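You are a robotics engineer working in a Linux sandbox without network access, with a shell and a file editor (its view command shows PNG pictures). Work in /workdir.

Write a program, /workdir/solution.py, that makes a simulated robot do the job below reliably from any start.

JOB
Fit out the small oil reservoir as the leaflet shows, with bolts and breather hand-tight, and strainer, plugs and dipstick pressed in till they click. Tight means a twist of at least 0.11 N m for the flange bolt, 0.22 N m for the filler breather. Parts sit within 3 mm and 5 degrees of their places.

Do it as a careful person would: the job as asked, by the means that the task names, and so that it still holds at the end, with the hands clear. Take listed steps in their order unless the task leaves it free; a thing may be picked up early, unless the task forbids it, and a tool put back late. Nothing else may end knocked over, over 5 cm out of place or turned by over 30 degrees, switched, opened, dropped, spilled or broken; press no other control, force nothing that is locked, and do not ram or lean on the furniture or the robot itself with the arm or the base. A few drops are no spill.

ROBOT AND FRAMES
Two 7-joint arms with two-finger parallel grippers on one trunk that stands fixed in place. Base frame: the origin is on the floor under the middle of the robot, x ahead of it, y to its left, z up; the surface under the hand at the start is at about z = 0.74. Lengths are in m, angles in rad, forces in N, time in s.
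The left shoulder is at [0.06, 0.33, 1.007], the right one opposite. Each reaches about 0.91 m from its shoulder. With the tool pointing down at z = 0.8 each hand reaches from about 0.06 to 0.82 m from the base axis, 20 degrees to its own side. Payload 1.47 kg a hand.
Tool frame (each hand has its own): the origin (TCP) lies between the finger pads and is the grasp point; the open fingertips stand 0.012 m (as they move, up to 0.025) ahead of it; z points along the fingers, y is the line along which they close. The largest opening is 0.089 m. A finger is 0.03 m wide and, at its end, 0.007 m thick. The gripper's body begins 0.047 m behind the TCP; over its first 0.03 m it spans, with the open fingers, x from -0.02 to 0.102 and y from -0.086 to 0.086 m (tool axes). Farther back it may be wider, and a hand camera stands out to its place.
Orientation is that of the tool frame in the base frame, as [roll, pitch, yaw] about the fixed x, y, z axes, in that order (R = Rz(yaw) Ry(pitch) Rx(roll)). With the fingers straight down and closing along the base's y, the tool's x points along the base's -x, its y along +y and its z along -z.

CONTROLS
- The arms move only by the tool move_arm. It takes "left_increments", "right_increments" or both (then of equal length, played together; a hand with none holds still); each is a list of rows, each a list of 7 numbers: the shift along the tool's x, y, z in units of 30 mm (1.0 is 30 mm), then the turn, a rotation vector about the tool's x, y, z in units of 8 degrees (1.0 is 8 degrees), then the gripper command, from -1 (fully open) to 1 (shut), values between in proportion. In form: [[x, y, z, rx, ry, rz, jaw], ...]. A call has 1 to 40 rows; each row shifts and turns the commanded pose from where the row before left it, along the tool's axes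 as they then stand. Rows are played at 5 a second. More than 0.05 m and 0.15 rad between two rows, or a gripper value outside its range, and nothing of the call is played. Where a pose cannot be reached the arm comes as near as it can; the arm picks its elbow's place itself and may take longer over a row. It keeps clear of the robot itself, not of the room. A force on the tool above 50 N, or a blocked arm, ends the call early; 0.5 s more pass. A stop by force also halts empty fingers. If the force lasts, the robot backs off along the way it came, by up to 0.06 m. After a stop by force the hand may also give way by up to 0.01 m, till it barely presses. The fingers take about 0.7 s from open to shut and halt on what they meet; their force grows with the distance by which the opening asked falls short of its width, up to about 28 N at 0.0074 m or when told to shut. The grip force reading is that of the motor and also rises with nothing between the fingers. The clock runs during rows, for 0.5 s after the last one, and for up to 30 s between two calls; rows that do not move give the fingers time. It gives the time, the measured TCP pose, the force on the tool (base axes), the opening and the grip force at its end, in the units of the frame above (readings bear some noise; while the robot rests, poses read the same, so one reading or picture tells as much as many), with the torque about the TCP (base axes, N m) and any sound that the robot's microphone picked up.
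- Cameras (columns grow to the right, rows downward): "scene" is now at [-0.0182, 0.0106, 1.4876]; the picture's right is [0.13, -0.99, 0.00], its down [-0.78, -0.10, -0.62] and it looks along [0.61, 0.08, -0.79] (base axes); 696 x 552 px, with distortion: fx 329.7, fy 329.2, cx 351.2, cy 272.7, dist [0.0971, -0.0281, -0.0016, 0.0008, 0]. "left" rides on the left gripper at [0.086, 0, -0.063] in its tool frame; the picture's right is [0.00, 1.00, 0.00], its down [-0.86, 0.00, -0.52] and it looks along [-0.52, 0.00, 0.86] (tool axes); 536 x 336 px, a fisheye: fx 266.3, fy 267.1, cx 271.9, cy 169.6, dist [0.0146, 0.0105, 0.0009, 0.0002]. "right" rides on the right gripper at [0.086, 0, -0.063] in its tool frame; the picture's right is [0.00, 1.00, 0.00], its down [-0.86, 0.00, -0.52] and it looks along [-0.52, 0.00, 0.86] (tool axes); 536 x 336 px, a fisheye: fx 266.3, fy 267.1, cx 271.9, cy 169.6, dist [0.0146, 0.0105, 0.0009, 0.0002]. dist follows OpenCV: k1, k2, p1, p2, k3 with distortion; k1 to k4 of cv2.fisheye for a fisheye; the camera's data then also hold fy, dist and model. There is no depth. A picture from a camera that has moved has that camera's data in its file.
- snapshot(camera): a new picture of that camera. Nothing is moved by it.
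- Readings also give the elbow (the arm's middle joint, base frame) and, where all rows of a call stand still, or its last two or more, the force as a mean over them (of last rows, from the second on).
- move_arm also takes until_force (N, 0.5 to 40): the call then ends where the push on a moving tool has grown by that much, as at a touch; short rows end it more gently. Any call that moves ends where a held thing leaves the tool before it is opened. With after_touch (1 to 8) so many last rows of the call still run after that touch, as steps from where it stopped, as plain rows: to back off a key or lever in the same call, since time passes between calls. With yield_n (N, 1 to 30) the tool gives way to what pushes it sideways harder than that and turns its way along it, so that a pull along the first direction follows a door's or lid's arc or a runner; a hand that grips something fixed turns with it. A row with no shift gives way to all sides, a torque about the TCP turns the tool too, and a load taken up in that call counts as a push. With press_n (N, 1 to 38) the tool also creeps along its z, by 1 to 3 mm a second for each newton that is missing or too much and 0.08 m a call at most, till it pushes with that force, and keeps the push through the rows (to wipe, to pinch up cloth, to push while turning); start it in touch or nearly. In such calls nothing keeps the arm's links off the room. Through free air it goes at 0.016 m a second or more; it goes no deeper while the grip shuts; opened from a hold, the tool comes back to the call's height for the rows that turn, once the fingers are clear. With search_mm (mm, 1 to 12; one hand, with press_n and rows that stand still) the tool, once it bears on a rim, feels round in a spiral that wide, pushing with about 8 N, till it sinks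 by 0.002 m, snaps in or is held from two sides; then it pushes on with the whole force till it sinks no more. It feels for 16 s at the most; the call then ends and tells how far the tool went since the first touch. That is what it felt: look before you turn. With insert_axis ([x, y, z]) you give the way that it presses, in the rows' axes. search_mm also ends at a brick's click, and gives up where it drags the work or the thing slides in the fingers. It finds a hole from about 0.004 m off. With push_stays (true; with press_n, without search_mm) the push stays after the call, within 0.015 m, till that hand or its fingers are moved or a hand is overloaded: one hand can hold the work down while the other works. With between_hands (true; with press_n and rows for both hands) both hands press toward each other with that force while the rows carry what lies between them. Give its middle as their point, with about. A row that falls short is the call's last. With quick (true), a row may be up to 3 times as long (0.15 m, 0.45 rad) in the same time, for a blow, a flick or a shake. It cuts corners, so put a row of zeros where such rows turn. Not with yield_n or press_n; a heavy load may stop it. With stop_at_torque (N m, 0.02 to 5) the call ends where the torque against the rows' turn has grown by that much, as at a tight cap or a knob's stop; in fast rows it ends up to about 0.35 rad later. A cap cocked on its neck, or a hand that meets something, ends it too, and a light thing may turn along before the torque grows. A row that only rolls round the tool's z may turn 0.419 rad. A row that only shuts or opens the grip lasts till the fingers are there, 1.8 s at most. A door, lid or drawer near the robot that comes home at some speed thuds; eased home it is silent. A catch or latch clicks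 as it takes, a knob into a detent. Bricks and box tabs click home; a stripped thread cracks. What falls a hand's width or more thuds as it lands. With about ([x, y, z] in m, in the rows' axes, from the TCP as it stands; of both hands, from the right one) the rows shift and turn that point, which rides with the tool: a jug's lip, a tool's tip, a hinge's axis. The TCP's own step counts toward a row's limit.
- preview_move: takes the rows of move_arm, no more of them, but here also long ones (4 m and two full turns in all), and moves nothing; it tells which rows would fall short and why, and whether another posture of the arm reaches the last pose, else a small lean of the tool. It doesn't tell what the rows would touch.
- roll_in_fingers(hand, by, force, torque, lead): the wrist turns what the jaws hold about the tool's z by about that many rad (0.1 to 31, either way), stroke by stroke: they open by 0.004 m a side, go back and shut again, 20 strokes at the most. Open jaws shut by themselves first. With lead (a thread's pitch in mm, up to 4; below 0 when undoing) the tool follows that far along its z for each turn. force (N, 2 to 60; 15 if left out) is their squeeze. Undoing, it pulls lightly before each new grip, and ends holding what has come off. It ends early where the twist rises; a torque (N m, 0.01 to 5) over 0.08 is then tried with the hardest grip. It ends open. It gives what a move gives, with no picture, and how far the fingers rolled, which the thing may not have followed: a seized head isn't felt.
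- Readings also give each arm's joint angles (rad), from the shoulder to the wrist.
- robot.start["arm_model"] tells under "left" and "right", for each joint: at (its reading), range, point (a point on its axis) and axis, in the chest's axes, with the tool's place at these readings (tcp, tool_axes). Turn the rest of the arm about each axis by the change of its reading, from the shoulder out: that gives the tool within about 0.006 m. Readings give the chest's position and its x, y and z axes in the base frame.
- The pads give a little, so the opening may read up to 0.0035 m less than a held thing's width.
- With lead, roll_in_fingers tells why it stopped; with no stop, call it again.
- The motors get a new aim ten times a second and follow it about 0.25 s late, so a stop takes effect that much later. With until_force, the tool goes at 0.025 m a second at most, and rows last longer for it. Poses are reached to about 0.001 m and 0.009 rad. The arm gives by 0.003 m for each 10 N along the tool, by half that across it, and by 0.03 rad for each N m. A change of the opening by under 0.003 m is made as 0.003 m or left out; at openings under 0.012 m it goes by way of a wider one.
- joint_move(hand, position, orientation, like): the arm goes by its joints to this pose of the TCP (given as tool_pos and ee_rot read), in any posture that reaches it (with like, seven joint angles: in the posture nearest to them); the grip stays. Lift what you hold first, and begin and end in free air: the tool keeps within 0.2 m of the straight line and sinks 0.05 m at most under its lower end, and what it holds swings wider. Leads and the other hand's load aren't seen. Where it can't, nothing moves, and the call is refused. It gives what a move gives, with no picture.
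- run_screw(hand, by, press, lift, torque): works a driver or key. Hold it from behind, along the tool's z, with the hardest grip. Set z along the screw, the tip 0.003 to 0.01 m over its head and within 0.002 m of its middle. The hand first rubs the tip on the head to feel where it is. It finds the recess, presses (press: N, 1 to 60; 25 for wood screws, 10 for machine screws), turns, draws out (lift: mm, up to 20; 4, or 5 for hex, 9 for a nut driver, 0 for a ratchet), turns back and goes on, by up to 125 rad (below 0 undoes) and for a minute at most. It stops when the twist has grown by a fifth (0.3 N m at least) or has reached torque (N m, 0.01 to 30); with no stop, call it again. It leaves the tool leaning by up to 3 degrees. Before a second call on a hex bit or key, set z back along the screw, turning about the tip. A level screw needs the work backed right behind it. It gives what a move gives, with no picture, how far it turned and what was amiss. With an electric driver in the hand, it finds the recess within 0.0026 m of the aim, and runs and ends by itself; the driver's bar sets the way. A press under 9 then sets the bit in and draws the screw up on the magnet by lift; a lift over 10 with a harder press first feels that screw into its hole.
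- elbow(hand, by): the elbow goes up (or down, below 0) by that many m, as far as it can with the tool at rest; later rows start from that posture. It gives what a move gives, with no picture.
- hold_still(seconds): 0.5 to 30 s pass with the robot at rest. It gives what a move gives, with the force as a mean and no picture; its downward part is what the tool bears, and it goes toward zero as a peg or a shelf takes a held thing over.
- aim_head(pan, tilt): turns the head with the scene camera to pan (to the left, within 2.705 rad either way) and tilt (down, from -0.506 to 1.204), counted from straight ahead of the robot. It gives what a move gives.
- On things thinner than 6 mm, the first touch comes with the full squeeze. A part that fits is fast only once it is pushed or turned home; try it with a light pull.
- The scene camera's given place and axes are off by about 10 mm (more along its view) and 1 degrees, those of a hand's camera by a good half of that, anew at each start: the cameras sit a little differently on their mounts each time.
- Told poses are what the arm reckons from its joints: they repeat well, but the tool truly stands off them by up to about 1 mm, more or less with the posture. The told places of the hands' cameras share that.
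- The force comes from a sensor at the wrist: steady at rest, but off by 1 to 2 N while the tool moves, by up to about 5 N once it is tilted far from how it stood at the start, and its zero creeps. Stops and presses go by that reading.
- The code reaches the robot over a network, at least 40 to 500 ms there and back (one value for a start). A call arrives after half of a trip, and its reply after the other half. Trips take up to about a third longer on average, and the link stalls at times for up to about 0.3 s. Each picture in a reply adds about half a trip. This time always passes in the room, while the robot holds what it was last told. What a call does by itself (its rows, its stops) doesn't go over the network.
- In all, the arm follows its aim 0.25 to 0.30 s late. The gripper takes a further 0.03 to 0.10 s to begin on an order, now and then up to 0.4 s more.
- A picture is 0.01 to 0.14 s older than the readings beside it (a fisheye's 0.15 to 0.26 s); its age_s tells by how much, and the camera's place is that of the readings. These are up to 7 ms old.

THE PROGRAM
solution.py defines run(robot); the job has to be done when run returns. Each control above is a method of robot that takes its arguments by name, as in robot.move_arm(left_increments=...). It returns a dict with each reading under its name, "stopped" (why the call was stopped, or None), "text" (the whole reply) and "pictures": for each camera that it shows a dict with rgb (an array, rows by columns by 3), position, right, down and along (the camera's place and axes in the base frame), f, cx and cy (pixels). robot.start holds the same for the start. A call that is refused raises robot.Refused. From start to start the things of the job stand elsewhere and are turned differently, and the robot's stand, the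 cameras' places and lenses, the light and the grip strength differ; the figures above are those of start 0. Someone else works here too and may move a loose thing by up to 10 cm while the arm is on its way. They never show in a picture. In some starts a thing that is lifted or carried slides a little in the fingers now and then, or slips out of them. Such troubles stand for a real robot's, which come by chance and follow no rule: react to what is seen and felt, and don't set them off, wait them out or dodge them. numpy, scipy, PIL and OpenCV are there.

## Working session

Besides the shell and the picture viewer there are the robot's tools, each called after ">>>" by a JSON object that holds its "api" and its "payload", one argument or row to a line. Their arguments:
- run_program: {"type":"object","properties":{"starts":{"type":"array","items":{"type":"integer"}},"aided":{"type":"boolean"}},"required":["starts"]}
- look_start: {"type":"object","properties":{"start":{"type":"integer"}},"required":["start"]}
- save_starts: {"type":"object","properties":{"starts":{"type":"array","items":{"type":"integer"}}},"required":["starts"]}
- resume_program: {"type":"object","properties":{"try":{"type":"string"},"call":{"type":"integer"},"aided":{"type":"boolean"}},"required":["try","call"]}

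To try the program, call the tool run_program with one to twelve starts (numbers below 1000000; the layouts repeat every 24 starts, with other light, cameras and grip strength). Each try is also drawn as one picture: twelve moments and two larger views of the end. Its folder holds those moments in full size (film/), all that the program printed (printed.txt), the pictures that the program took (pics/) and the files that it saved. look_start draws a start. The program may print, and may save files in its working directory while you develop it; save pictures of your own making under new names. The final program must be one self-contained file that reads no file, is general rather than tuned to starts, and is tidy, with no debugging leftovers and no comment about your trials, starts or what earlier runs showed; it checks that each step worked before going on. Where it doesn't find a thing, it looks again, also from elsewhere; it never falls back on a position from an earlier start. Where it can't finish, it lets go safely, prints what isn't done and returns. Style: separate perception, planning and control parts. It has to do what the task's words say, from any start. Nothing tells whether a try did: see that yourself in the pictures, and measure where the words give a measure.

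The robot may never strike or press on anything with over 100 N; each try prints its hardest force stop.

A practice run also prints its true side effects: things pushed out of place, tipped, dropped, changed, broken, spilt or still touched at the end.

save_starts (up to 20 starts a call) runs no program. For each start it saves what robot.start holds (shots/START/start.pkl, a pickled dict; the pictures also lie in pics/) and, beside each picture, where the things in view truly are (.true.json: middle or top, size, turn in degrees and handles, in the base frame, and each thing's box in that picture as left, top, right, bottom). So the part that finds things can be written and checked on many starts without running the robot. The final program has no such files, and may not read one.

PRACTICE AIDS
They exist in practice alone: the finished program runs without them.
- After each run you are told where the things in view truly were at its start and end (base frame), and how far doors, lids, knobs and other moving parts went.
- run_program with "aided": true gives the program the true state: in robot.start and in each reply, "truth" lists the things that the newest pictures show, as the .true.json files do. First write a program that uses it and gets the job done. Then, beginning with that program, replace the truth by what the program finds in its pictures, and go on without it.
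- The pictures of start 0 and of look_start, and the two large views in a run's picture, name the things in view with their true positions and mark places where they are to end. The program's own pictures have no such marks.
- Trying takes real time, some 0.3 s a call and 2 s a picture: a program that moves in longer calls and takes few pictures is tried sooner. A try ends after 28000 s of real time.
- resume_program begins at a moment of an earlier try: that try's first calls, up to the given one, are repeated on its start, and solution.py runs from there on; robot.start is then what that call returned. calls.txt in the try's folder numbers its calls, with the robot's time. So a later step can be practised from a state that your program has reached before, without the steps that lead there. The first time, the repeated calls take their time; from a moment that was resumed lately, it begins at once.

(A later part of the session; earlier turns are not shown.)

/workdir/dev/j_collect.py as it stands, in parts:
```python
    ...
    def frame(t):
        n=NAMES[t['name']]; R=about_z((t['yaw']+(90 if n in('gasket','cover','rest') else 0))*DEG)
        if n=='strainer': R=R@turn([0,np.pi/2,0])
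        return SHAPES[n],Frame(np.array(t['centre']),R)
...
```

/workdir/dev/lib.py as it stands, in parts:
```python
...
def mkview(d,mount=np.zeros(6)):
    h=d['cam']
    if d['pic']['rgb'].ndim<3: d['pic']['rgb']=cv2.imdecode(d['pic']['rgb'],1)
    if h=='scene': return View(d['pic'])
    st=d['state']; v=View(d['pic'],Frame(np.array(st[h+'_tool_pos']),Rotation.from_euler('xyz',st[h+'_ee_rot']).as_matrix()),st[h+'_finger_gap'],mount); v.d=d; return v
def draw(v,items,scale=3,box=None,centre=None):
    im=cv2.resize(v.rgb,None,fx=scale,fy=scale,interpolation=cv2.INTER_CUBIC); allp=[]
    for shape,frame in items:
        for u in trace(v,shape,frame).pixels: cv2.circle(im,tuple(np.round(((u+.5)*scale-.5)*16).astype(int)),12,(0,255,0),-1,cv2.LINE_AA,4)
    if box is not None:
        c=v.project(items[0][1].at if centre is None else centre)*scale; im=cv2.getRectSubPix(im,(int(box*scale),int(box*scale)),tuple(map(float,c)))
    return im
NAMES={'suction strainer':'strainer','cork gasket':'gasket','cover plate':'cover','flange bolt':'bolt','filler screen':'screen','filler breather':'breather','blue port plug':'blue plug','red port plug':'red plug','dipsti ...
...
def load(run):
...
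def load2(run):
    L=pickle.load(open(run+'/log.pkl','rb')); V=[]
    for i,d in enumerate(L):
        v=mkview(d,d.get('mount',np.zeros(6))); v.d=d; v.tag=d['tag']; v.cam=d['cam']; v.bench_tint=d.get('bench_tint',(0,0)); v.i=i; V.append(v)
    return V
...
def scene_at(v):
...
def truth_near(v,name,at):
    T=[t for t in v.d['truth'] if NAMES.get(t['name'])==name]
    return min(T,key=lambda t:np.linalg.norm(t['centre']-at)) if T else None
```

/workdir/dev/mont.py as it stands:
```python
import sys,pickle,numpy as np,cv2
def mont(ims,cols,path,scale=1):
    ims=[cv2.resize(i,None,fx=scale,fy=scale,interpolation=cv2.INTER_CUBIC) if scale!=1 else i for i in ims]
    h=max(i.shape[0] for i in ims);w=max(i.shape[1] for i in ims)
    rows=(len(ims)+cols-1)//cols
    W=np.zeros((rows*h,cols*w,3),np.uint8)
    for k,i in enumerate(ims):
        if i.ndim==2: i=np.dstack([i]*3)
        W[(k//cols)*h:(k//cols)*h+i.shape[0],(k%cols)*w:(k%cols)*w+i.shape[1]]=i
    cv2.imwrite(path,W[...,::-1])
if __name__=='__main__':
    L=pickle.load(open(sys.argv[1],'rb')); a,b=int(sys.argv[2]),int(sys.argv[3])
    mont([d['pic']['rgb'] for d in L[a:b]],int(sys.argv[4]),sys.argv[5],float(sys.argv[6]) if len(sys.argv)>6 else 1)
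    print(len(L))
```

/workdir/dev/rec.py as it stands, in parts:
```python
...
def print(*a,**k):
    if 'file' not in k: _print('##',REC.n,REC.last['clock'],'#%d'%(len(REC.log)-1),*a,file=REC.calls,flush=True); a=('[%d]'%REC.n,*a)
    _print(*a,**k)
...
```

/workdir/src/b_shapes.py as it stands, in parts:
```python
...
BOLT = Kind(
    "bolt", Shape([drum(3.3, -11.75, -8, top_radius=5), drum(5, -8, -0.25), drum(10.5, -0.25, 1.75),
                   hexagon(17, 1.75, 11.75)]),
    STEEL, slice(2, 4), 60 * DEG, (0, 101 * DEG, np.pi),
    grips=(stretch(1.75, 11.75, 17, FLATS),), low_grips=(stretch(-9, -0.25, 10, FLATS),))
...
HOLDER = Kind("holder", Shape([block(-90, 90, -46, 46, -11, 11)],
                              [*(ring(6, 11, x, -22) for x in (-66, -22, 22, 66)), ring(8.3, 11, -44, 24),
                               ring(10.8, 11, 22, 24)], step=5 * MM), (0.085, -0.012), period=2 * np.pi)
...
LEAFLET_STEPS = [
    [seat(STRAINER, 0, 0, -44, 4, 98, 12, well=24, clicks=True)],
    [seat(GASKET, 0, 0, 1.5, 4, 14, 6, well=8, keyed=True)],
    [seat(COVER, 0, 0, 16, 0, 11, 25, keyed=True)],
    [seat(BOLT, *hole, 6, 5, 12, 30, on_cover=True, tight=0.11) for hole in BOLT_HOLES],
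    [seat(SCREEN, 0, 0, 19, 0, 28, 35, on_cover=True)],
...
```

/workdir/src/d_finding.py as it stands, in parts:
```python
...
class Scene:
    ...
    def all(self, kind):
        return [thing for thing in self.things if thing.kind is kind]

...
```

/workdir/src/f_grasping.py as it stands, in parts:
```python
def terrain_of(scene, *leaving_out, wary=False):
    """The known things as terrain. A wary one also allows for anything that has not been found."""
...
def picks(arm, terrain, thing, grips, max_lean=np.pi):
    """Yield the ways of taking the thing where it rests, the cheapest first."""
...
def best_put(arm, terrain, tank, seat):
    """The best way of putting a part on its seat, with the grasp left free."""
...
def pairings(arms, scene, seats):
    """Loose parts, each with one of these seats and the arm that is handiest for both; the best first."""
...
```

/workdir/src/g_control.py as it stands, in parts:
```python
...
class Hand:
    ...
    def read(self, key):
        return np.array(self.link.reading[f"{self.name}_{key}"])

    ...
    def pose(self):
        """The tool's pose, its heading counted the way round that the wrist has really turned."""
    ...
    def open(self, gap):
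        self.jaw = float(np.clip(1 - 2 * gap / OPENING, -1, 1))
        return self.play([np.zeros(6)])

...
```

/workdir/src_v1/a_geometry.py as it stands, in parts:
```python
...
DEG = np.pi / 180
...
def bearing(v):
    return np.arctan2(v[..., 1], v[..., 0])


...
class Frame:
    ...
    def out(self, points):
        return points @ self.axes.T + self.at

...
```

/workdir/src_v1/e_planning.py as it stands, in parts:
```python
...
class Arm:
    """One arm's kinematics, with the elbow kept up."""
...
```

```bash
cd /workdir && cat src/h_job.py && cat dev/rec.py dev/lib.py dev/build.sh dev/ed.py dev/t19.py
```

```text
# ======================================================================================
# The job
# ======================================================================================

BENCH = 0.74
# Spots to look at, from the reservoir's middle, to see all of the bench.
SURVEY = np.array([(-0.17, 0.1), (-0.12, 0.4), (0.08, 0.35), (0.17, 0.1),
                   (-0.17, -0.1), (-0.12, -0.4), (0.15, -0.38), (0.18, -0.15)])


class Fitter:
    """Does the leaflet's steps: looks, plans one trip of a part, makes it, checks it, and so on."""

    def __init__(self, robot):
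        self.link = Link(robot)
        self.hands = [Hand(self.link, name) for name in ("left", "right")]
        self.arms = [hand.arm for hand in self.hands]
        self.scene = None
        self.searches = 0

    # ---- Hands

    def park(self, hand):
        if hand.miss(hand.home) > 0.01:
            hand.travel(hand.home, terrain_of(self.scene, wary=True))
            with suppress(Trouble):
                hand.unwind(hand.home)

    def use(self, arm):
        """The hand of this arm, with its elbow up and the other hand out of its way."""
        for hand in self.hands:
            if hand.arm is not arm or abs(hand.read("joint angles")[2]) > 1.2:
                self.park(hand)
        return self.hands[self.arms.index(arm)]

    def nearest_hand(self, point):
        return self.use(min(self.arms, key=lambda arm: arm.distance(point)))

    def release(self, hand):
        """Open the jaws a little and lift them off. Returns what they held."""
        thing = hand.thing and hand.let_go()
        hand.open(hand.gap + 0.011)
        hand.glide(raised(hand.pose, 0.05) if abs(hand.pose[4]) < 1 else backed(hand.pose, 0.05), step=0.02)
        return thing

    def recover(self):
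        """Put down whatever is held and bring both hands to their parking places."""
        for hand in sorted(self.hands, key=lambda hand: bool(hand.thing)):
            if hand.thing:
                with suppress(Trouble):
                    self.set_down(hand)
            if hand.miss(hand.home) > 0.01:
                try:
                    self.release(hand)
                    self.park(hand)
                except Trouble:
                    with suppress(Trouble):
                        hand.follow([raised(hand.pose, 0.1)], step=0.02)
                        hand.unwind(hand.home)

    # ---- Looking

    def look_at(self, hand, point, count, distance, slant, terrain, sightlines=None):
        """Views of this point from different sides."""
        views = []
        for _ in range(count):
            pose = plan_view(hand.arm, terrain, hand.pose, point, distance, slant,
                             [view.camera.at for view in views], sightlines)
            if pose is not None:
                hand.travel(pose, terrain)
                views.append(hand.look())
        return views

    def get_bearings(self):
        for hand in self.hands:
            hand.unwind(hand.home)
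        for pan, tilt in ((0, 0.85), (0.25, 0.75), (-0.25, 0.95)):
            self.link.call("aim_head", pan=pan, tilt=tilt)
            rough, match = find_tank(View(self.link.call("snapshot", camera="scene")["pictures"]["scene"]), BENCH)
            if match > 0.5:
                break
        else:
            raise Trouble("the reservoir is not in sight")
        self.scene = Scene(rough)
        for hand in self.hands:
            self.calibrate(self.use(hand.arm), rough)
        self.search(self.scene.things)

    def calibrate(self, hand, rough):
        """Find how the hand's camera sits, and where the reservoir is for this hand, by sight and by touch."""
        terrain, views, eyes, hand.tank = terrain_of(self.scene, wary=True), [], [], rough
        while len(views) < 4:
            pose = plan_view(hand.arm, terrain, hand.pose, hand.tank.at, 0.19, 25 * DEG, eyes[-3:])
            if pose is None or len(eyes) > 9:
                raise Trouble(f"the {hand.name} camera does not show the reservoir clearly")
            hand.travel(pose, terrain)
            view = hand.look()
            eyes.append(view.camera.at)
            view.tank, share = tank_in_view(view, hand.tank, 0.01 if views else 0.04)
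            if share > 0.55:
                views.append(view)
                hand.mount, hand.tank = calibrate(views, rough, 2 * MM)
        self.scene.tank = hand.tank
        tap = plan_tap(hand.arm, terrain_of(self.scene, wary=True), hand.tank.out(grid([-0.03, 0.03], [-0.05, 0.05], [0])))
        over = tap and self.tap(hand, tap.pose, 0.012, terrain)
        if over is not None:
            hand.mount, hand.tank = calibrate(views, hand.tank.moved(UP * over), 0.4 * MM)
        for view in views:
            view.mount(hand.mount)
        self.scene.tank, hand.bench_tint = hand.tank, bench_tint(views, hand.tank)

    def tap(self, hand, pose, margin, terrain):
        """How far over this pose the shut fingertips meet something; None if they meet nothing."""
        hand.shut()
        hand.travel(raised(pose, margin), terrain)
        hand.settle(raised(pose, margin))
        over = hand.pose[2] - pose[2] if hand.touch(raised(pose, -0.008)) else None
        hand.glide(raised(hand.pose, 0.04))
        return over

    def search(self, wanted):
        """Look for the things whose places are not known: round their last places, then all over the bench."""
        scene = self.scene

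        def lost():
            return [thing for thing in scene.things if not thing.known]

        for thing in [thing for thing in lost() if thing.frame is not None]:
            if not thing.known:
                point = np.r_[thing.frame.at[:2], scene.z + 0.01]
                scene.find(self.survey(point, 3, 20 * DEG), lost())
        for _ in range(3):
            if all(thing.known for thing in wanted):
                break
            shift = level(2.4 * self.searches) * 0.05 * bool(self.searches)
            slant, self.searches = (8 + 12 * (self.searches % 3)) * DEG, self.searches + 1
            spots = scene.tank.out(np.c_[SURVEY, np.full(len(SURVEY), 0.01 - BENCH_BELOW_FLANGE)] + shift)
            views = [view for spot, side in zip(spots, np.sign(SURVEY[:, 1]))
                     for view in self.survey(spot, 1, slant, self.arms[int(side < 0)])]
            scene.find(views, lost())

    def survey(self, point, count, slant, arm=None):
        hand = self.use(arm) if arm else self.nearest_hand(point)
        hand.open(OPENING)
        return self.look_at(hand, point, count, 0.31, slant, terrain_of(self.scene, wary=True),
                            Terrain(self.scene.z, [(TANK, self.scene.tank)]))

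    def inspect(self, hand, thing):
        """Measure a loose part from close by, and make sure that its neighbours are where they were."""
        scene, kind = self.scene, thing.kind
        hand.open(OPENING)
        views = self.look_at(hand, thing.frame.out(kind.anchor), 2, 0.2 if kind.radius > 0.05 else 0.16, 35 * DEG,
                             terrain_of(scene), terrain_of(scene, thing))
        moved = scene.notice_changes(views, thing)
        if not views or not scene.measure(thing, views):
            raise Trouble(f"the {kind.name} is not where it was")
        if moved:
            self.search([])
        return views

    # ---- Bringing a part

    def pick(self, hand, thing, move, views):
        scene, kind, grasp = self.scene, thing.kind, move.grasp
        hand.open(OPENING)
        hand.travel(raised(move.pose, 0.05), terrain_of(scene))
        view = hand.look()
        thing.frame = refine(kind, [view, *views], thing.frame, scene.solids(thing))
        if sighting(kind, [view], thing.frame, scene.solids(thing)).score < Scene.GONE or scene.notice_changes([view], thing):
            raise Trouble(f"something has moved round the {kind.name}")
        pose = np.r_[move.pose[:3] + thing.frame.at - tool_frame(move.pose).out(grasp.held.at), move.pose[3:]]
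        hand.open(grasp.grip.width + move.slack)
        if hand.touch(pose, force=4):
            raise Trouble(f"the fingers met something on their way to the {kind.name}")
        hand.settle(pose)
        held = hand.tool.inverse() @ thing.frame
        if not hand.grip(grasp.grip):
            raise Trouble(f"the fingers did not shut on the {kind.name} as they should")
        hand.grasp = replace(grasp, held=Frame(held.at - [0, held.out(grasp.grip.middle)[1], 0], grasp.held.axes))
        hand.thing, thing.known = thing, False

    def check_grasp(self, hand):
        """Correct the grasp by what the hand's camera shows, and return that view."""
        view, grasp = hand.look(), hand.grasp
        held, seen = fit_in_hand(grasp.kind, view, grasp.held, self.scene.solids())
        note('in hand', grasp.kind.name, (held.at - grasp.held.at) * 1e3, rotvec_of(held.axes @ grasp.held.axes.T) / DEG, seen.colour, seen.edges, truth=(grasp.kind, view.tool @ held))
        if seen.edges < CHANCE_EDGE:
            raise Trouble(f"the {grasp.kind.name} has shifted in the fingers")
        hand.grasp = replace(grasp, held=held)
        return view

    def hand_over(self, giver, taker, handover):
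        terrain, taken = terrain_of(self.scene), handover.grasp
        taker.open(taken.grip.width + 0.02)
        taker.travel(backed(handover.taking, APPROACH), terrain)
        giver.travel(backed(handover.giving, APPROACH), terrain)
        giver.glide(handover.giving)
        self.check_grasp(giver)
        part = giver.tool @ giver.grasp.held
        taker.glide(backed(taking_pose(part, taken, handover.taking[3]), 0.04))
        view = taker.look()
        screens = [(fingers(round(giver.gap / MM)), giver.tool)]
        seen = fit([view], taken.kind.shape, part, np.diag([1.5 * MM] * 3 + [0.02] * 3), screens)
        note('offered', (seen.at - part.at) * 1e3, share_seen([view], taken.kind.shape, seen, screens), truth=(taken.kind, seen))
        pose = taking_pose(seen, taken, handover.taking[3])
        if taker.touch(pose, force=4):
            raise Trouble("the fingers met something at the handover")
        taker.settle(pose)
        held = taker.tool.inverse() @ seen
        if not taker.grip(taken.grip):
            raise Trouble("the second hand did not get hold of the part")
        taker.thing, taker.grasp = giver.let_go(), replace(taken, held=Frame(held.at * [1, 0, 1], taken.held.axes))
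        giver.open(giver.gap + 0.02)
        taker.glide(backed(pose, APPROACH))
        giver.glide(backed(handover.giving, APPROACH))
        self.park(giver)

    def put(self, hand, move, seat):
        """Bring the held part onto its seat, press it in if it is to click, and let go."""
        scene, tank, heading = self.scene, hand.tank, move.pose[3]
        hand.travel(raised(move.pose, seat.clear + 0.012), terrain_of(scene))
        for _ in range(3):
            view, grasp = self.check_grasp(hand), hand.grasp
            tank = scene.sight_seat(view, tank, seat, [(seat.kind.shape, view.tool @ grasp.held)])
            note('seat', (tank.out(seat.home) - hand.tank.out(seat.home)) * 1e3, tank.yaw, hand.tank.yaw)
            if seat.keyed:
                heading += wrap(tank.yaw - grasp.spin - heading, np.pi)
            pose = grasp.poses(tank.out(seat.home), heading)[0]
            if self.insert(hand, seat, pose):
                break
            hand.glide(raised(pose, seat.clear + 0.012), step=0.01)
        else:
            raise Trouble(f"the {seat.kind.name} does not go in")
        note('put', (hand.pose - pose)[:3] * 1e3)
        thing = hand.let_go()
        thing.frame, thing.known = Frame(tank.out(seat.home), about_z(heading + grasp.spin)), True
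        thing.seat, thing.turned = seat, 0
        self.release(hand)

    def insert(self, hand, seat, pose):
        """Lower the held part toward the pose that holds it home. Tells whether it went in."""
        hand.settle(raised(pose, seat.clear + 0.004))
        self.link.clicked = False
        hand.touch(raised(pose, seat.bears - 0.004))
        note('touch', (hand.pose - pose)[:3] * 1e3)
        if hand.pose[2] - pose[2] > seat.bears + 3 * MM:
            hand.feel_in()
            note('felt', (hand.pose - pose)[:3] * 1e3)
        if hand.pose[2] - pose[2] > seat.bears + 3 * MM:
            return False
        if not seat.clicks:
            return True
        hand.press_home()
        return self.link.clicked or hand.touch(raised(hand.pose, 0.006))

    def set_down(self, hand):
        """Leave the held part on a free spot of the bench."""
        terrain = terrain_of(self.scene)
        pose = plan_set_down(hand.arm, self.scene, terrain, hand.grasp)
        if pose is None:
            raise Trouble(f"there is no room to put the {hand.thing.kind.name} down")
        hand.travel(raised(pose, 0.02), terrain)
        hand.touch(raised(pose, -0.01))
        self.release(hand).known = True

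    def advance(self, seats):
        """Make one trip of a part toward one of these seats."""
        scene = self.scene
        if not all(thing.known for seat in seats for thing in scene.all(seat.kind)):
            self.search([thing for seat in seats for thing in scene.all(seat.kind)])
        choices = pairings(self.arms, scene, seats)
        if not choices:
            raise Trouble(f"no {seats[0].kind.name} is in sight")
        thing, seat, arm = choices[0]
        thing.setbacks += 1
        views = self.inspect(self.use(arm), thing)
        plan = plan_trip(self.arms, scene, thing, seat)
        if plan is None:
            raise Trouble(f"no way to take the {thing.kind.name} was found")
        note('plan', thing.kind.name, plan.pick.arm.name, plan.pick.pose[4] / DEG, plan.pick.cost, bool(plan.handover), plan.seat is seat, plan.put.cost, truth=(thing.kind, thing.frame))
        hand = self.use(plan.pick.arm)
        self.pick(hand, thing, plan.pick, views)
        hand.glide(raised(hand.pose, 0.1 if thing.kind is DIPSTICK else 0.04), step=0.015)
        if plan.handover:
            giver, hand = hand, self.hands[self.arms.index(plan.put.arm)]
            self.hand_over(giver, hand, plan.handover)
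        if plan.seat is seat:
            self.put(hand, plan.put, seat)
        else:
            self.set_down(hand)
        thing.setbacks = 0

    # ---- Making a part fast

    def finish(self, thing):
        """Screw in a part that is on its seat, if that is to be done, and check it."""
        if thing.seat.tight:
            self.screw(thing)
        thing.done = True

    def screw(self, thing):
        scene, seat = self.scene, thing.seat
        terrain = terrain_of(scene, thing)
        ways = [way for hand in self.hands if (way := plan_strokes(hand.arm, terrain, hand.tank, seat))]
        if not ways:
            raise Trouble(f"neither hand can turn the {thing.kind.name}")
        way = min(ways, key=lambda way: way.cost + 0.3 * (self.hands[self.arms.index(way.arm)].pose[2] > 1.09))
        hand, grasp, home = self.use(way.arm), way.grasp, self.hands[self.arms.index(way.arm)].tank.out(seat.home)
< truncated lines 311-321 >
...d.name}")
        while thing.turned < seat.thread + 4 * np.pi:
            hand.settle(stroke_start())
            tight = self.stroke(hand, thing, grasp.grip, home, stroke_start()[3] - way.lowest)
            if tight:
                self.release(hand)
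                return
            hand.open(grasp.grip.width + 0.011)
            hand.swivel(home, (stroke_start()[3] - hand.pose[3] + 0.5) % (2 * np.pi) - 0.5, pace=0.28, quick=True)
        raise Trouble(f"the {thing.kind.name} does not come tight")

    def stroke(self, hand, thing, grip, home, angle):
        """Grip the part and screw it in by this angle at most. Tells whether it came tight."""
        seat, slack = thing.seat, hand.twist(home)
        if not hand.grip(grip):
            raise Trouble(f"the fingers did not shut on the {thing.kind.name} as they should")
        end, twists = thing.turned + angle, []
        while thing.turned < end - 0.05 or twists:
            before = hand.pose[3]
            if twists:
                hand.swivel(home, -0.02)
                twists.append(hand.twist(home) - slack)
            elif hand.swivel(home, -min(end - thing.turned, 4.5), THREAD_LEAD, 0.14 if thing.turned < seat.thread - 6 else 0.07,
                             stop_at_torque=seat.tight)["stopped"]:
                twists = [0]
            thing.turned += wrap(before - hand.pose[3] - 2.3) + 2.3
            thing.frame = Frame(thing.frame.at, about_z(hand.pose[3]))
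            note('stroke', thing.turned, twists[-1:] or 0, hand.gap * 1e3, hand.read('wrist_force'))
            if twists and max(twists) > (1.5 if len(twists) < 20 else 1.15) * seat.tight:
                return True
            if len(twists) > 25 or len(twists) > 10 and max(twists) < 0.4 * seat.tight:
                twists = []
        return False

    # ---- The steps

    def unfinished(self, seats):
        return [seat for seat in seats if not any(thing.seat is seat and thing.done for thing in self.scene.things)]

    def do_step(self, seats):
        for _ in range(4 + 5 * len(seats)):
            try:
                waiting = [thing for thing in self.scene.things if thing.seat and not thing.done]
                if not waiting and self.unfinished(seats):
                    self.advance(self.unfinished(seats))
                for thing in self.scene.things:
                    if thing.seat and not thing.done:
                        self.finish(thing)
            except Trouble as trouble:
                print(f"Trying again: {trouble}.")
                self.recover()
            if not self.unfinished(seats):
                return
        raise Trouble("too many tries have failed")


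def run(robot):
    fitter = Fitter(robot)
    try:
        fitter.get_bearings()
        for seats in LEAFLET_STEPS:
            fitter.do_step(seats)
    except Trouble as trouble:
        print(f"Giving up: {trouble}.")
    if fitter.scene:
        fitter.recover()
    seats = [seat for step in LEAFLET_STEPS for seat in step]
    undone = fitter.unfinished(seats) if fitter.scene else seats
    print("Not fitted: " + ", ".join(seat.kind.name for seat in undone) + "." if undone else "All parts are fitted.")


# ---------------------------------------------------------------- development recorder
import pickle as _pickle, time as _time
CAP=2000
class _Enough(BaseException): pass
class _Recorder:
    def __init__(s,robot):
        s._r=robot; s.start=robot.start; s.Refused=robot.Refused; s.log=[]; s.last=robot.start; s.n=0; s.calls=open('trace.txt','w'); s.tag=''; s.truth=[]
    def held(s,r,h):
        if not r.get('truth') or r[h+'_finger_gap']>.06: return ''
        F=Frame(np.array(r[h+'_tool_pos']),Rotation.from_euler('xyz',r[h+'_ee_rot']).as_matrix())
        T=[t for t in r['truth'] if _NAMES.get(t['name'])==s.part]
        if not T: return ''
        t=min(T,key=lambda t:np.linalg.norm(t['centre']-F.at))
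        return 'PART %s %s %s tilt %s'%(s.part,t['centre'],np.round(F.into(np.array(t['centre']))*1e3,1).tolist(),t.get('tilt'))
    part=''
    def __getattr__(s,name):
        def f(**k):
            s.n+=1
            try: r=getattr(s._r,name)(**k)
            except s.Refused as e:
                print(s.n,name,'REFUSED',e,file=s.calls,flush=True); raise
            if name=='snapshot':
                c=k['camera']; s.log.append(dict(pic={**r['pictures'][c],'rgb':cv2.imencode('.png',r['pictures'][c]['rgb'])[1]},cam=c,tag=s.tag,truth=r.get('truth'),state={a:b for a,b in s.last.items() if a not in('pictures','truth','arm_model','text')},n=s.n))
                print(s.n,'snapshot',c,'#%d'%(len(s.log)-1),s.tag,file=s.calls,flush=True)
            else:
                s.last=r
                if r['clock']>CAP: raise _Enough()
                h=k.get('hand') or ('left' if 'left_increments' in k else 'right')
                o={a:(round(b,3) if isinstance(b,float) else b) for a,b in k.items() if 'increments' not in a and a not in('hand','like','position','orientation','insert_axis')}
                x={a:str(b)[:70 if a=='stopped' else 160] for a,b in r.items() if b is not None and not a.startswith(('stopped in','left_','right_','chest','head','pictures','truth','text','clock','stops so')) and 'joints allow' not in a}
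                print(s.n,r['clock'],name[:5],h[0],len(k.get(h+'_increments',[])),o or '',r[h+'_tool_pos'],r[h+'_ee_rot'],'F',r[h+'_wrist_force'],'T',r[h+'_torque'],'g',r[h+'_finger_gap'],'q',np.round(r[h+'_joint angles'],1).tolist(),x or '',s.held(r,h),file=s.calls,flush=True)
            return r
        return f
_NAMES={'suction strainer':'strainer','cork gasket':'gasket','cover plate':'cover','flange bolt':'bolt','filler screen':'screen','filler breather':'breather','blue port plug':'blue plug','red port plug':'red plug','dipstick':'dipstick','dipstick stand':'dipstick stand','bolt holder':'holder'}
def note(*a,truth=None):
    out=[x if isinstance(x,(str,bool)) else np.round(np.array(x,float),3 if np.ndim(x)==0 else 2 if np.abs(x).max()<1 else 1).tolist() for x in a]
    if truth and REC.log and REC.log[-1]['truth']:
        T=[t for t in REC.log[-1]['truth'] if _NAMES.get(t['name'])==truth[0].name]
        if T:
            t=min(T,key=lambda t:np.linalg.norm(t['centre']-truth[1].at)); out+=['err',np.round((truth[1].at-t['centre'])*1e3,1).tolist(),'tilt %.0f/%d'%(truth[1].tilt/DEG,t['tilt'])]
    print('##',REC.n,REC.last['clock'],'#%d'%(len(REC.log)-1),*out,file=REC.calls,flush=True)
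_print=print
def print(*a,**k):
    if 'file' not in k: _print('##',REC.n,REC.last['clock'],'#%d'%(len(REC.log)-1),*a,file=REC.calls,flush=True); a=('[%d]'%REC.n,*a)
    _print(*a,**k)
_Fitter=Fitter
class Fitter(_Fitter):
    def __init__(s,r): global FIT; FIT=s; super().__init__(r)
    def pick(s,hand,thing,move,views):
        REC.part=thing.kind.name; super().pick(hand,thing,move,views); g=hand.grasp; REC.tag='gripped'; hand.look(); REC.log[-1]['held']=(g.kind.name,g.held.at,g.held.axes); REC.tag=''
        note('gripped',g.held.at*1e3,g.lean/DEG)
    def check_grasp(s,hand):
        g=hand.grasp
        try: return super().check_grasp(hand)
        finally: REC.log[-1]['held']=(g.kind.name,g.held.at,g.held.axes)
_look=Hand.look
def _look2(s):
    v=_look(s); REC.log[-1].update(mount=s.mount,bench_tint=s.bench_tint,tank=s.tank and (s.tank.at,s.tank.yaw),things=[(t.kind.name,t.frame.at,t.frame.axes,t.known) for t in FIT.scene.things if t.frame is not None]); return v
Hand.look=_look2
_run=run
def run(robot):
    global REC
    REC=_Recorder(robot); t=_time.process_time()
    try: _run(REC)
    except _Enough: print('CUT OFF')
    finally:
        _pickle.dump(REC.log,open('log.pkl','wb')); print('cpu',round(_time.process_time()-t),'pictures',len(REC.log))
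import sys,glob,pickle,time,json
sys.path.insert(0,'/workdir/dev')
from mont import mont
for _f in sorted(glob.glob('/workdir/src/*.py')): exec(compile(open(_f).read(),_f,'exec'))
np.set_printoptions(precision=4,suppress=True,linewidth=200)
def mkview(d,mount=np.zeros(6)):
    h=d['cam']
    if d['pic']['rgb'].ndim<3: d['pic']['rgb']=cv2.imdecode(d['pic']['rgb'],1)
    if h=='scene': return View(d['pic'])
    st=d['state']; v=View(d['pic'],Frame(np.array(st[h+'_tool_pos']),Rotation.from_euler('xyz',st[h+'_ee_rot']).as_matrix()),st[h+'_finger_gap'],mount); v.d=d; return v
def draw(v,items,scale=3,box=None,centre=None):
    im=cv2.resize(v.rgb,None,fx=scale,fy=scale,interpolation=cv2.INTER_CUBIC); allp=[]
    for shape,frame in items:
        for u in trace(v,shape,frame).pixels: cv2.circle(im,tuple(np.round(((u+.5)*scale-.5)*16).astype(int)),12,(0,255,0),-1,cv2.LINE_AA,4)
    if box is not None:
        c=v.project(items[0][1].at if centre is None else centre)*scale; im=cv2.getRectSubPix(im,(int(box*scale),int(box*scale)),tuple(map(float,c)))
    return im
NAMES={'suction strainer':'strainer','cork gasket':'gasket','cover plate':'cover','flange bolt':'bolt','filler screen':'screen','filler breather':'breather','blue port plug':'blue plug','red port plug':'red plug','dipstick':'dipstick','dipstick stand':'stand','bolt holder':'holder','gasket rest':'rest','leaflet':'leaflet'}
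def true_frame(t):
    n=NAMES[t['name']]; R=about_z((t['yaw']+(90 if n in('gasket','cover') else 0))*DEG)
    if t.get('tilt'): R=R@turn([0,t['tilt']*DEG,0])
    return Frame(np.array(t['centre'],float),R)
def load(run):
    L=pickle.load(open(run+'/log.pkl','rb'))
    V=[]
    for d in L:
        v=mkview(d,L[0][d['cam']][0] if d['cam']!='scene' else np.zeros(6)); v.d=d; v.tag=d['tag']; v.cam=d['cam']; V.append(v)
    tanks={h:Frame(L[0][h][1],about_z(L[0][h][2])) for h in('left','right')}
    for h in tanks:
        bt=bench_tint([v for v in V if v.cam==h and v.tag=='tank'],tanks[h])
        for v in V:
            if v.cam==h: v.bench_tint=bt
    return V,tanks
def closes(run):
    V,tanks=load(run); G={}
    for v in V:
        if v.tag.startswith('close'): G.setdefault(v.tag,[]).append(v)
    for tag,vs in G.items():
        w=tag.split(); n=' '.join(w[1:-2]); c=np.array(list(map(float,w[-2:])))
        T=[t for t in vs[-1].d['truth'] if NAMES.get(t['name'])==n]
        if not T: continue
        t=min(T,key=lambda t:np.linalg.norm(t['centre'][:2]-c))
        if np.linalg.norm(t['centre'][:2]-c)<.01: yield n,t,vs,tanks[vs[0].cam]
RUNS=sorted(glob.glob('/workdir/runs/016_*'))
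KINDS={'strainer':STRAINER,'gasket':GASKET,'cover':COVER,'bolt':BOLT,'screen':SCREEN,'breather':BREATHER,'blue plug':BLUE_PLUG,'red plug':RED_PLUG,'dipstick':DIPSTICK,'stand':STAND,'holder':HOLDER,'rest':REST,'leaflet':LEAFLET}
SHAPES={k:v.shape for k,v in KINDS.items()}
def layout(s):
    """a Scene filled from the truth of a saved start"""
    st=pickle.load(open(f'/workdir/shots/{s}/start.pkl','rb')); T={}
    for f in glob.glob(f'/workdir/shots/{s}/pics/*.true.json'):
        for t in json.load(open(f))['things']: T[t['name'],tuple(t['centre'])]=t
    for r in RUNS:
        if int(r.split('start')[1])%24==s:
            L=pickle.load(open(r+'/log.pkl','rb')); T={}
            for d in L[:14]:
                for t in d['truth']: T[t['name'],tuple(np.round(t['centre'],2)) if 'bolt' in t['name'] else 0]=t
    T=list(T.values()); rough=find_tank(View(st['pictures']['scene']),.74)[0].at
    h=[np.array(t['centre'])+[.12,.295,.125] for t in T if t['name']=='bolt holder'][0]
    at=h if np.linalg.norm(h-rough)<.03 else np.r_[np.round((rough[0]-.02)/.05)*.05+.02,np.round((rough[1]+.01)/.05)*.05-.01,.876]
    sc=Scene(Frame(at)); sc.outline=at+np.array([[-.28,-.6,-.136],[.4,-.6,-.136],[.4,.6,-.136],[-.28,.6,-.136]])
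    for t in T:
        k=KINDS[NAMES[t['name']]]; free=[x for x in sc.all(k) if not x.known]
        if free: sc.record(free[0],true_frame(t))
    return st,sc
def load2(run):
    L=pickle.load(open(run+'/log.pkl','rb')); V=[]
    for i,d in enumerate(L):
        v=mkview(d,d.get('mount',np.zeros(6))); v.d=d; v.tag=d['tag']; v.cam=d['cam']; v.bench_tint=d.get('bench_tint',(0,0)); v.i=i; V.append(v)
    return V
KN={**KINDS,'dipstick stand':STAND}
def scene_at(v):
    sc=Scene(Frame(v.d['tank'][0],about_z(v.d['tank'][1]))); used=[]
    sc.outline=sc.tank.at+np.array([[-.28,-.6,-.136],[.4,-.6,-.136],[.4,.6,-.136],[-.28,.6,-.136]])
    seats=[s for st in LEAFLET_STEPS for s in st]
    for n,at,ax,known in v.d['things']:
        t=[x for x in sc.all(KN[n]) if x.frame is None][0]; t.frame=Frame(at,ax); t.known=known
        for s in seats:
            if known and s.kind is t.kind and np.linalg.norm(sc.tank.out(s.home)-at)<.006: t.seat=s; t.done=True
    if 'rest' in v.d and v.d['rest']: sc.rest=[(REST.shape,Frame(*v.d['rest']))]
    if v.d.get('outline') is not None: sc.outline=v.d['outline']
    return sc
def truth_near(v,name,at):
    T=[t for t in v.d['truth'] if NAMES.get(t['name'])==name]
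    return min(T,key=lambda t:np.linalg.norm(t['centre']-at)) if T else None
#!/bin/bash
# build.sh [extra file] ; "final" leaves the recorder and the notes out
cd /workdir
if [ "$1" = final ]; then cat src/*.py | grep -v '^ *note(' > solution.py
elif [ -n "$1" ]; then cat src/*.py $1 dev/rec.py > solution.py
else cat src/*.py dev/rec.py > solution.py; fi
python3 -c "import ast;ast.parse(open('/workdir/solution.py').read())"; wc -l solution.py
def sub(p,a,b):
    s=open(p).read(); assert s.count(a)==1,(p,a,s.count(a)); open(p,'w').write(s.replace(a,b))
def cut(p,a,z,b):
    s=open(p).read(); assert s.count(a)==1,(p,a,s.count(a)); i=s.index(a); j=s.index(z,i+1) if z else len(s); open(p,'w').write(s[:i]+b+s[j:])
A,B,C,D,E_,F,G,H=['/workdir/src/'+n+'.py' for n in 'a_geometry b_shapes c_perception d_finding e_planning f_grasping g_control h_job'.split()]
R='/workdir/dev/rec.py'
exec(open('dev/lib.py').read())
def fih(kind,view,held,screens):
    tool,frame=view.tool,view.tool@held
    x,y,z=tool.axes.T; still=np.zeros(3)
    frame=search([view],kind.shape,[frame],grid(span(-2*MM,9*MM,.5*MM),span(-1,1,1)*(3*MM if kind.radius>.05 else 0))@np.array([-UP,np.cross(y,UP)]),screens)[1]
    fr=np.array([[*np.cross(y,UP)*.7*MM,*still],[*y*.5*MM,*still],[*UP*3*MM,*still],[*still,*y*.01],[*still,*frame.axis*.06]])
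    frame=fit([view],kind.shape,frame,fr,screens)
    return tool.inverse()@frame,share_seen([view],kind.shape,frame,screens)
rows=[]
for run in sorted(glob.glob('runs/021_*')):
    V=load2(run); ref=None
    for v in V:
        if 'held' not in v.d: continue
        n,at,ax=v.d['held']; k=KN[n]; held=Frame(at,ax); sc=scene_at(v)
        t=truth_near(v,n,v.tool.at)
        if t is None: continue
        tr=v.tool.into(np.array(t['centre']))
        est,e=fih(k,v,held,sc.solids())
        if v.tag=='gripped': ref=(v.cam,est.at-at,tr,e); continue
        if ref and ref[0]==v.cam:
            print(run[-3:],v.i,'%-9s'%n,'ref',np.round(ref[1]*1e3,1),'now',np.round((est.at-at)*1e3,1),'diff',np.round((est.at-at-ref[1])*1e3,1),'TRUE slide',np.round((tr-ref[2])*1e3,1),'true-prior',np.round((tr-at)*1e3,1),'%.2f %.2f'%(ref[3],e)); ref=None
```

```bash
cd /workdir && sed -n 300,330p src/h_job.py; for r in runs/021_*; do echo "== $r"; grep -v "^cpu" $r/printed.txt | cut -c1-150 | awk '{k=$0; sub(/^\[[0-9]+\] /,"",k); if(k==p){c++} else {if(c>0)print "   (x"c+1")"; print; c=0}; p=k} END{if(c>0)print "   (x"c+1")"}' | head -20; done
```

```text
            self.screw(thing)
        thing.done = True

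    def screw(self, thing):
        scene, seat = self.scene, thing.seat
        terrain = terrain_of(scene, thing)
        ways = [way for hand in self.hands if (way := plan_strokes(hand.arm, terrain, hand.tank, seat))]
        if not ways:
            raise Trouble(f"neither hand can turn the {thing.kind.name}")
        way = min(ways, key=lambda way: way.cost + 0.3 * (self.hands[self.arms.index(way.arm)].pose[2] > 1.09))
        hand, grasp, home = self.use(way.arm), way.grasp, self.hands[self.arms.index(way.arm)].tank.out(seat.home)
        note('strokes', way.arm.name, grasp.lean / DEG, grasp.held.at * 1e3, way.highest - way.lowest)

        def stroke_start():
            heading = way.highest - (way.highest - thing.frame.yaw) % (60 * DEG)
            return raised(grasp.poses(home, heading)[0], max(seat.bears - thing.turned * THREAD_LEAD / (2 * np.pi), 0))

        hand.open(grasp.grip.width + 0.011)
        hand.travel(raised(stroke_start(), 0.03), terrain_of(scene))
        home = scene.sight_seat(hand.look(), hand.tank, seat, []).out(seat.home)
        if hand.touch(stroke_start(), force=4):
            raise Trouble(f"the fingers met something on their way to the {thing.kind.name}")
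        while thing.turned < seat.thread + 4 * np.pi:
            hand.settle(stroke_start())
            tight = self.stroke(hand, thing, grasp.grip, home, stroke_start()[3] - way.lowest)
            if tight:
                self.release(hand)
                return
            hand.open(grasp.grip.width + 0.011)
            hand.swivel(home, (stroke_start()[3] - hand.pose[3] + 0.5) % (2 * np.pi) - 0.5, pace=0.28, quick=True)
        raise Trouble(f"the {thing.kind.name} does not come tight")
== runs/021_start120
[302] Trying again: no way to take the bolt was found.
   (x22)
[555] Giving up: too many tries have failed.
[555] Not fitted: bolt, bolt, screen, breather, blue plug, red plug, dipstick.
[555] cpu 158 pictures 90
== runs/021_start121
[182] Trying again: no way to take the bolt was found.
   (x12)
[499] Trying again: the fingers did not shut on the bolt as they should.
[551] Trying again: no way to take the bolt was found.
   (x8)
[640] Giving up: too many tries have failed.
[640] Not fitted: bolt, screen, breather, blue plug, red plug, dipstick.
[640] cpu 146 pictures 95
== runs/021_start122
[178] Trying again: the fingers did not shut on the bolt as they should.
[399] Trying again: no way to take the bolt was found.
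   (x20)
[613] Giving up: too many tries have failed.
[613] Not fitted: bolt, screen, breather, blue plug, red plug, dipstick.
[613] cpu 190 pictures 98
== runs/021_start123
[606] All parts are fitted.
[606] cpu 128 pictures 88
== runs/021_start124
[620] All parts are fitted.
[620] cpu 115 pictures 84
== runs/021_start125
[177] Trying again: no way to take the bolt was found.
[196] Trying again: something has moved round the bolt.
[333] Trying again: no way to take the bolt was found.
[345] Trying again: the bolt is not where it was.
[364] Trying again: no way to take the bolt was found.
   (x18)
[565] Giving up: too many tries have failed.
[565] Not fitted: bolt, bolt, screen, breather, blue plug, red plug, dipstick.
[565] cpu 162 pictures 94
== runs/021_start126
[379] Trying again: the bolt has slipped out of the fingers.
[398] Trying again: no way to take the bolt was found.
   (x20)
[612] Giving up: too many tries have failed.
[612] Not fitted: bolt, screen, breather, blue plug, red plug, dipstick.
[612] cpu 185 pictures 99
== runs/021_start127
[175] Trying again: something has moved round the bolt.
[387] Trying again: no way to take the bolt was found.
   (x20)
[614] Giving up: too many tries have failed.
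[614] Not fitted: bolt, screen, breather, blue plug, red plug, dipstick.
[614] cpu 196 pictures 98
== runs/021_start128
[140] Trying again: the strainer is not where it was.
[252] Trying again: no strainer is in sight.
   (x6)
[890] CUT OFF
[890] cpu 370 pictures 217
== runs/021_start129
[172] Trying again: the left arm did not get there: it fell short.
[282] Trying again: no cover is in sight.
   (x7)
[969] CUT OFF
[969] cpu 154 pictures 234
== runs/021_start130
[374] Trying again: the bolt has slipped out of the fingers.
[425] Trying again: the bolt is not where it was.
   (x11)
[1025] Trying again: no way to take the bolt was found.
[1036] Trying again: the bolt is not where it was.
[1038] CUT OFF
[1038] cpu 196 pictures 223
== runs/021_start131
[710] All parts are fitted.
[710] cpu 147 pictures 90
```

```bash
cd /workdir && cat > dev/t20.py <<'EOF'
exec(open('dev/lib.py').read())
st=pickle.load(open('/workdir/shots/0/start.pkl','rb'))
arms=[Arm(n,st) for n in('left','right')]
for s in (120,121,122,125,126,127):
    L=pickle.load(open(f'runs/021_start{s}/log.pkl','rb')); d=L[-1]; v=mkview(d,d['mount']); v.d=d
    sc=scene_at(v)
    print('==',s,'tank',sc.tank.at)
    for t in sc.things:
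        if t.kind is BOLT or t.kind is HOLDER: print('  ',t.kind.name,t.frame.at,'tilt %.0f'%(t.frame.tilt/DEG),'azim %.0f'%(bearing(t.frame.axis)/DEG),t.known,bool(t.seat), truth_near(v,'bolt',t.frame.at) and {k:truth_near(v,'bolt',t.frame.at)[k] for k in('centre','tilt')} if t.kind is BOLT and not t.seat else '')
    seats=[x for x in LEAFLET_STEPS[3] if not any(t.seat is x for t in sc.things)]
    for thing,seat,arm in pairings(arms,sc,seats):
        ter=terrain_of(sc,thing)
        puts=[best_put(a,ter,sc.tank,seat) for a in arms]
        print('  pair',thing.frame.at,sc.tank.out(seat.home),arm.name,'puts',[p and round(p.cost,2) for p in puts])
        for a in arms:
            g=thing.kind.grips if thing.frame.tilt<6*DEG else thing.kind.low_grips
            P=list(islice(picks(a,ter,thing,g),40))
            print('    picks',a.name,len(P),[(round(p.cost,2),round(p.pose[4]/DEG)) for p in P[:4]])
EOF
python3 dev/t20.py
```

```text
== 120 tank [0.6196 0.0896 0.8762]
   holder [ 0.5137 -0.257   0.7509] tilt 0 azim 0 True False 
   bolt [0.8275 0.2583 0.7537] tilt 119 azim 60 True False {'centre': [0.671, 0.137, 0.882], 'tilt': 0}
   bolt [0.6707 0.1356 0.8822] tilt 0 azim 0 True True 
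   bolt [0.5679 0.0431 0.8822] tilt 0 azim 0 True True 
   bolt [ 0.7848 -0.0138  0.7518] tilt 0 azim 0 True False {'centre': [0.786, -0.014, 0.752], 'tilt': 0}
  pair [0.8275 0.2583 0.7537] [0.6702 0.0426 0.8822] left puts [np.float64(0.82), np.float64(1.32)]
    picks left 0 []
    picks right 0 []
  pair [ 0.7848 -0.0138  0.7518] [0.5689 0.1366 0.8822] left puts [np.float64(0.76), np.float64(0.92)]
    picks left 0 []
    picks right 0 []
== 121 tank [ 0.5698 -0.06    0.8764]
   holder [ 0.5282 -0.3551  0.7512] tilt 0 azim 0 True False 
   bolt [ 0.5193 -0.0137  0.8824] tilt 0 azim 0 True True 
   bolt [ 0.6194 -0.0139  0.8824] tilt 0 azim 0 True True 
   bolt [ 0.6912 -0.1264  0.7522] tilt 0 azim 0 True False {'centre': [0.692, -0.126, 0.752], 'tilt': 0}
   bolt [ 0.6208 -0.108   0.8824] tilt 0 azim 0 True True 
  pair [ 0.6912 -0.1264  0.7522] [ 0.5193 -0.1071  0.8824] right puts [np.float64(0.75), np.float64(0.76)]
    picks left 0 []
    picks right 0 []
== 122 tank [ 0.4697 -0.0099  0.8762]
   holder [ 0.3501 -0.3049  0.75  ] tilt 0 azim 0 True False 
   bolt [ 0.4179 -0.0577  0.8818] tilt 0 azim 0 True True 
   bolt [ 0.2727 -0.4865  0.7507] tilt 101 azim -126 True False {'centre': [0.273, -0.486, 0.751], 'tilt': 102}
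   bolt [ 0.5198 -0.0566  0.8822] tilt 0 azim 0 True True 
   bolt [0.4191 0.037  0.8822] tilt 0 azim 0 True True 
  pair [ 0.2727 -0.4865  0.7507] [0.5207 0.0367 0.8822] right puts [np.float64(0.46), np.float64(0.46)]
    picks left 0 []
    picks right 0 []
== 125 tank [ 0.6195 -0.0591  0.8758]
   holder [ 0.4999 -0.3535  0.7506] tilt 0 azim 0 True False 
   bolt [ 0.6703 -0.1054  0.8818] tilt 0 azim 0 True True 
   bolt [ 0.5855 -0.2241  0.7517] tilt 0 azim 0 True False {'centre': [0.586, -0.225, 0.752], 'tilt': 0}
   bolt [ 0.4159 -0.1665  0.7508] tilt 102 azim 55 True False {'centre': [0.417, -0.167, 0.751], 'tilt': 102}
   bolt [ 0.5682 -0.1063  0.8818] tilt 0 azim 0 True True 
  pair [ 0.4159 -0.1665  0.7508] [ 0.6707 -0.0127  0.8818] right puts [np.float64(1.07), np.float64(1.08)]
    picks left 0 []
    picks right 0 []
  pair [ 0.5855 -0.2241  0.7517] [ 0.5691 -0.012   0.8818] right puts [np.float64(0.76), np.float64(0.76)]
    picks left 0 []
    picks right 0 []
== 126 tank [0.5701 0.1892 0.8758]
   holder [ 0.45   -0.1053  0.7508] tilt 0 azim 0 True False 
   bolt [0.5196 0.2357 0.8818] tilt 0 azim 0 True True 
   bolt [ 0.4906 -0.2998  0.7507] tilt 104 azim -160 True False {'centre': [0.491, -0.299, 0.751], 'tilt': 102}
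   bolt [0.6199 0.1432 0.8818] tilt 0 azim 0 True True 
   bolt [0.6204 0.2363 0.8818] tilt 0 azim 0 True True 
  pair [ 0.4906 -0.2998  0.7507] [0.519  0.1428 0.8818] right puts [np.float64(0.76), np.float64(0.75)]
    picks left 0 []
    picks right 0 []
== 127 tank [0.6197 0.0399 0.8759]
   holder [ 0.4998 -0.2544  0.7504] tilt 0 azim 0 True False 
   bolt [0.569  0.0861 0.8815] tilt 0 azim 0 True True 
   bolt [0.4697 0.0391 0.7506] tilt 102 azim -143 True False {'centre': [0.47, 0.039, 0.751], 'tilt': 102}
   bolt [ 0.6704 -0.0066  0.8815] tilt 0 azim 0 True True 
   bolt [ 0.5685 -0.007   0.8815] tilt 0 azim 0 True True 
  pair [0.4697 0.0391 0.7506] [0.6703 0.0869 0.8819] left puts [np.float64(0.76), np.float64(1.57)]
    picks left 0 []
    picks right 0 []
```

```bash
cd /workdir && cat > dev/t21.py <<'EOF'
exec(open('dev/lib.py').read())
# changes of the true places of loose things between pictures
import sys
for run in sys.argv[1:]:
    L=pickle.load(open(run+'/log.pkl','rb')); print('==',run); last={}
    for i,d in enumerate(L):
        if not d.get('truth'): continue
        for t in d['truth']:
            n=NAMES.get(t['name'])
            if n is None: continue
            c=np.array(t['centre']); 
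            if c[2]>.83 and n!='leaflet': continue
            seen=last.setdefault(n,[])
            if not any(np.linalg.norm(c-a)<.003 and abs(b-t.get('tilt',0))<5 for a,b in seen):
                if i>17 and c[2]<.82 and not (d['tag']=='gripped'): print('  #%d call %d t=%.0f'%(i,d['n'],d['state']['clock']),n,c,t.get('tilt'),'| before:',[(a.tolist(),b) for a,b in seen if np.linalg.norm(a-c)<.13])
                seen.append((c,t.get('tilt',0)))
EOF
python3 dev/t21.py runs/021_*
```

```text
== runs/021_start120
== runs/021_start121
== runs/021_start122
  #37 call 187 t=399 bolt [ 0.273 -0.486  0.751] 102 | before: [([0.341, -0.445, 0.752], 0)]
== runs/021_start123
  #67 call 473 t=1033 breather [ 0.469 -0.53   0.763] 0 | before: []
== runs/021_start124
== runs/021_start125
  #38 call 196 t=457 bolt [ 0.417 -0.167  0.751] 102 | before: [([0.434, -0.109, 0.752], 0)]
== runs/021_start126
  #56 call 388 t=944 bolt [ 0.491 -0.299  0.751] 102 | before: [([0.512, -0.301, 0.752], 0)]
== runs/021_start127
  #36 call 175 t=401 bolt [0.47  0.039 0.751] 102 | before: [([0.447, 0.105, 0.752], 0), ([0.475, -0.001, 0.752], 0)]
== runs/021_start128
== runs/021_start129
== runs/021_start130
== runs/021_start131
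  #56 call 419 t=868 bolt [ 0.49  -0.49   0.752] 0 | before: [([0.458, -0.378, 0.752], 0)]
```

```bash
cd /workdir && cat > dev/t22.py <<'EOF'
exec(open('dev/lib.py').read())
st=pickle.load(open('/workdir/shots/0/start.pkl','rb'))
arms=[Arm(n,st) for n in('left','right')]
for s,at in ((120,(.786,-.014)),(121,(.692,-.126)),(125,(.586,-.225))):
    L=pickle.load(open(f'runs/021_start{s}/log.pkl','rb')); d=L[-1]; v=mkview(d,d['mount']); v.d=d
    sc=scene_at(v)
    thing=min(sc.all(BOLT),key=lambda t:np.linalg.norm(t.frame.at[:2]-at))
    print(s,[(t.kind.name,t.frame.at) for t in sc.things if t.known and np.linalg.norm(t.frame.at-thing.frame.at)<.2 and not t.seat])
    ter=terrain_of(sc,thing)
    g=replace(BOLT.grips[0],spins=())
    for a in arms:
        P=list(picks(a,ter,thing,(g,)))
        H={}
        for p in P: H.setdefault(round(p.pose[3]/DEG),(round(p.cost,1),round(p.pose[4]/DEG)))
        print('  ',a.name,H)
EOF
python3 dev/t22.py; python3 - <<'EOF'
exec(open('/workdir/dev/lib.py').read())
V=load2('/workdir/runs/021_start120')
ims=[]
for v in V[60:66]:
    sc=scene_at(v); B=[t for t in sc.all(BOLT) if not t.seat]
    ims.append(draw(v,[(BOLT.shape,t.frame) for t in B],scale=1.5))
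for v in V[9:17]:
    if v.cam=='right': ims.append(cv2.resize(v.rgb,None,fx=1.5,fy=1.5))
cv2.imwrite('/workdir/tmp/a.png',np.vstack([np.hstack(ims[i:i+2]) for i in (0,2,6,8)])[...,::-1])
EOF
```

```text
120 [('dipstick stand', array([ 0.6329, -0.1322,  0.7889])), ('bolt', array([ 0.7848, -0.0138,  0.7518]))]
   left {}
   right {75: (np.float64(3.4), 52)}
121 [('dipstick stand', array([ 0.6601, -0.3063,  0.7896])), ('dipstick', array([ 0.6604, -0.306 ,  0.8079])), ('blue plug', array([ 0.6208, -0.2146,  0.7517])), ('bolt', array([ 0.6912, -0.1264,  0.7522]))]
   left {}
   right {345: (np.float64(3.3), -10)}
125 [('holder', array([ 0.4999, -0.3535,  0.7506])), ('dipstick stand', array([ 0.6105, -0.289 ,  0.7888])), ('dipstick', array([ 0.6112, -0.2889,  0.8072])), ('breather', array([ 0.6148, -0.3834,  0.762 ])), ('blue plug', array([ 0.4082, -0.2154,  0.7521])), ('bolt', array([ 0.5855, -0.2241,  0.7517])), ('bolt', array([ 0.4159, -0.1665,  0.7508]))]
   left {}
   right {}
```

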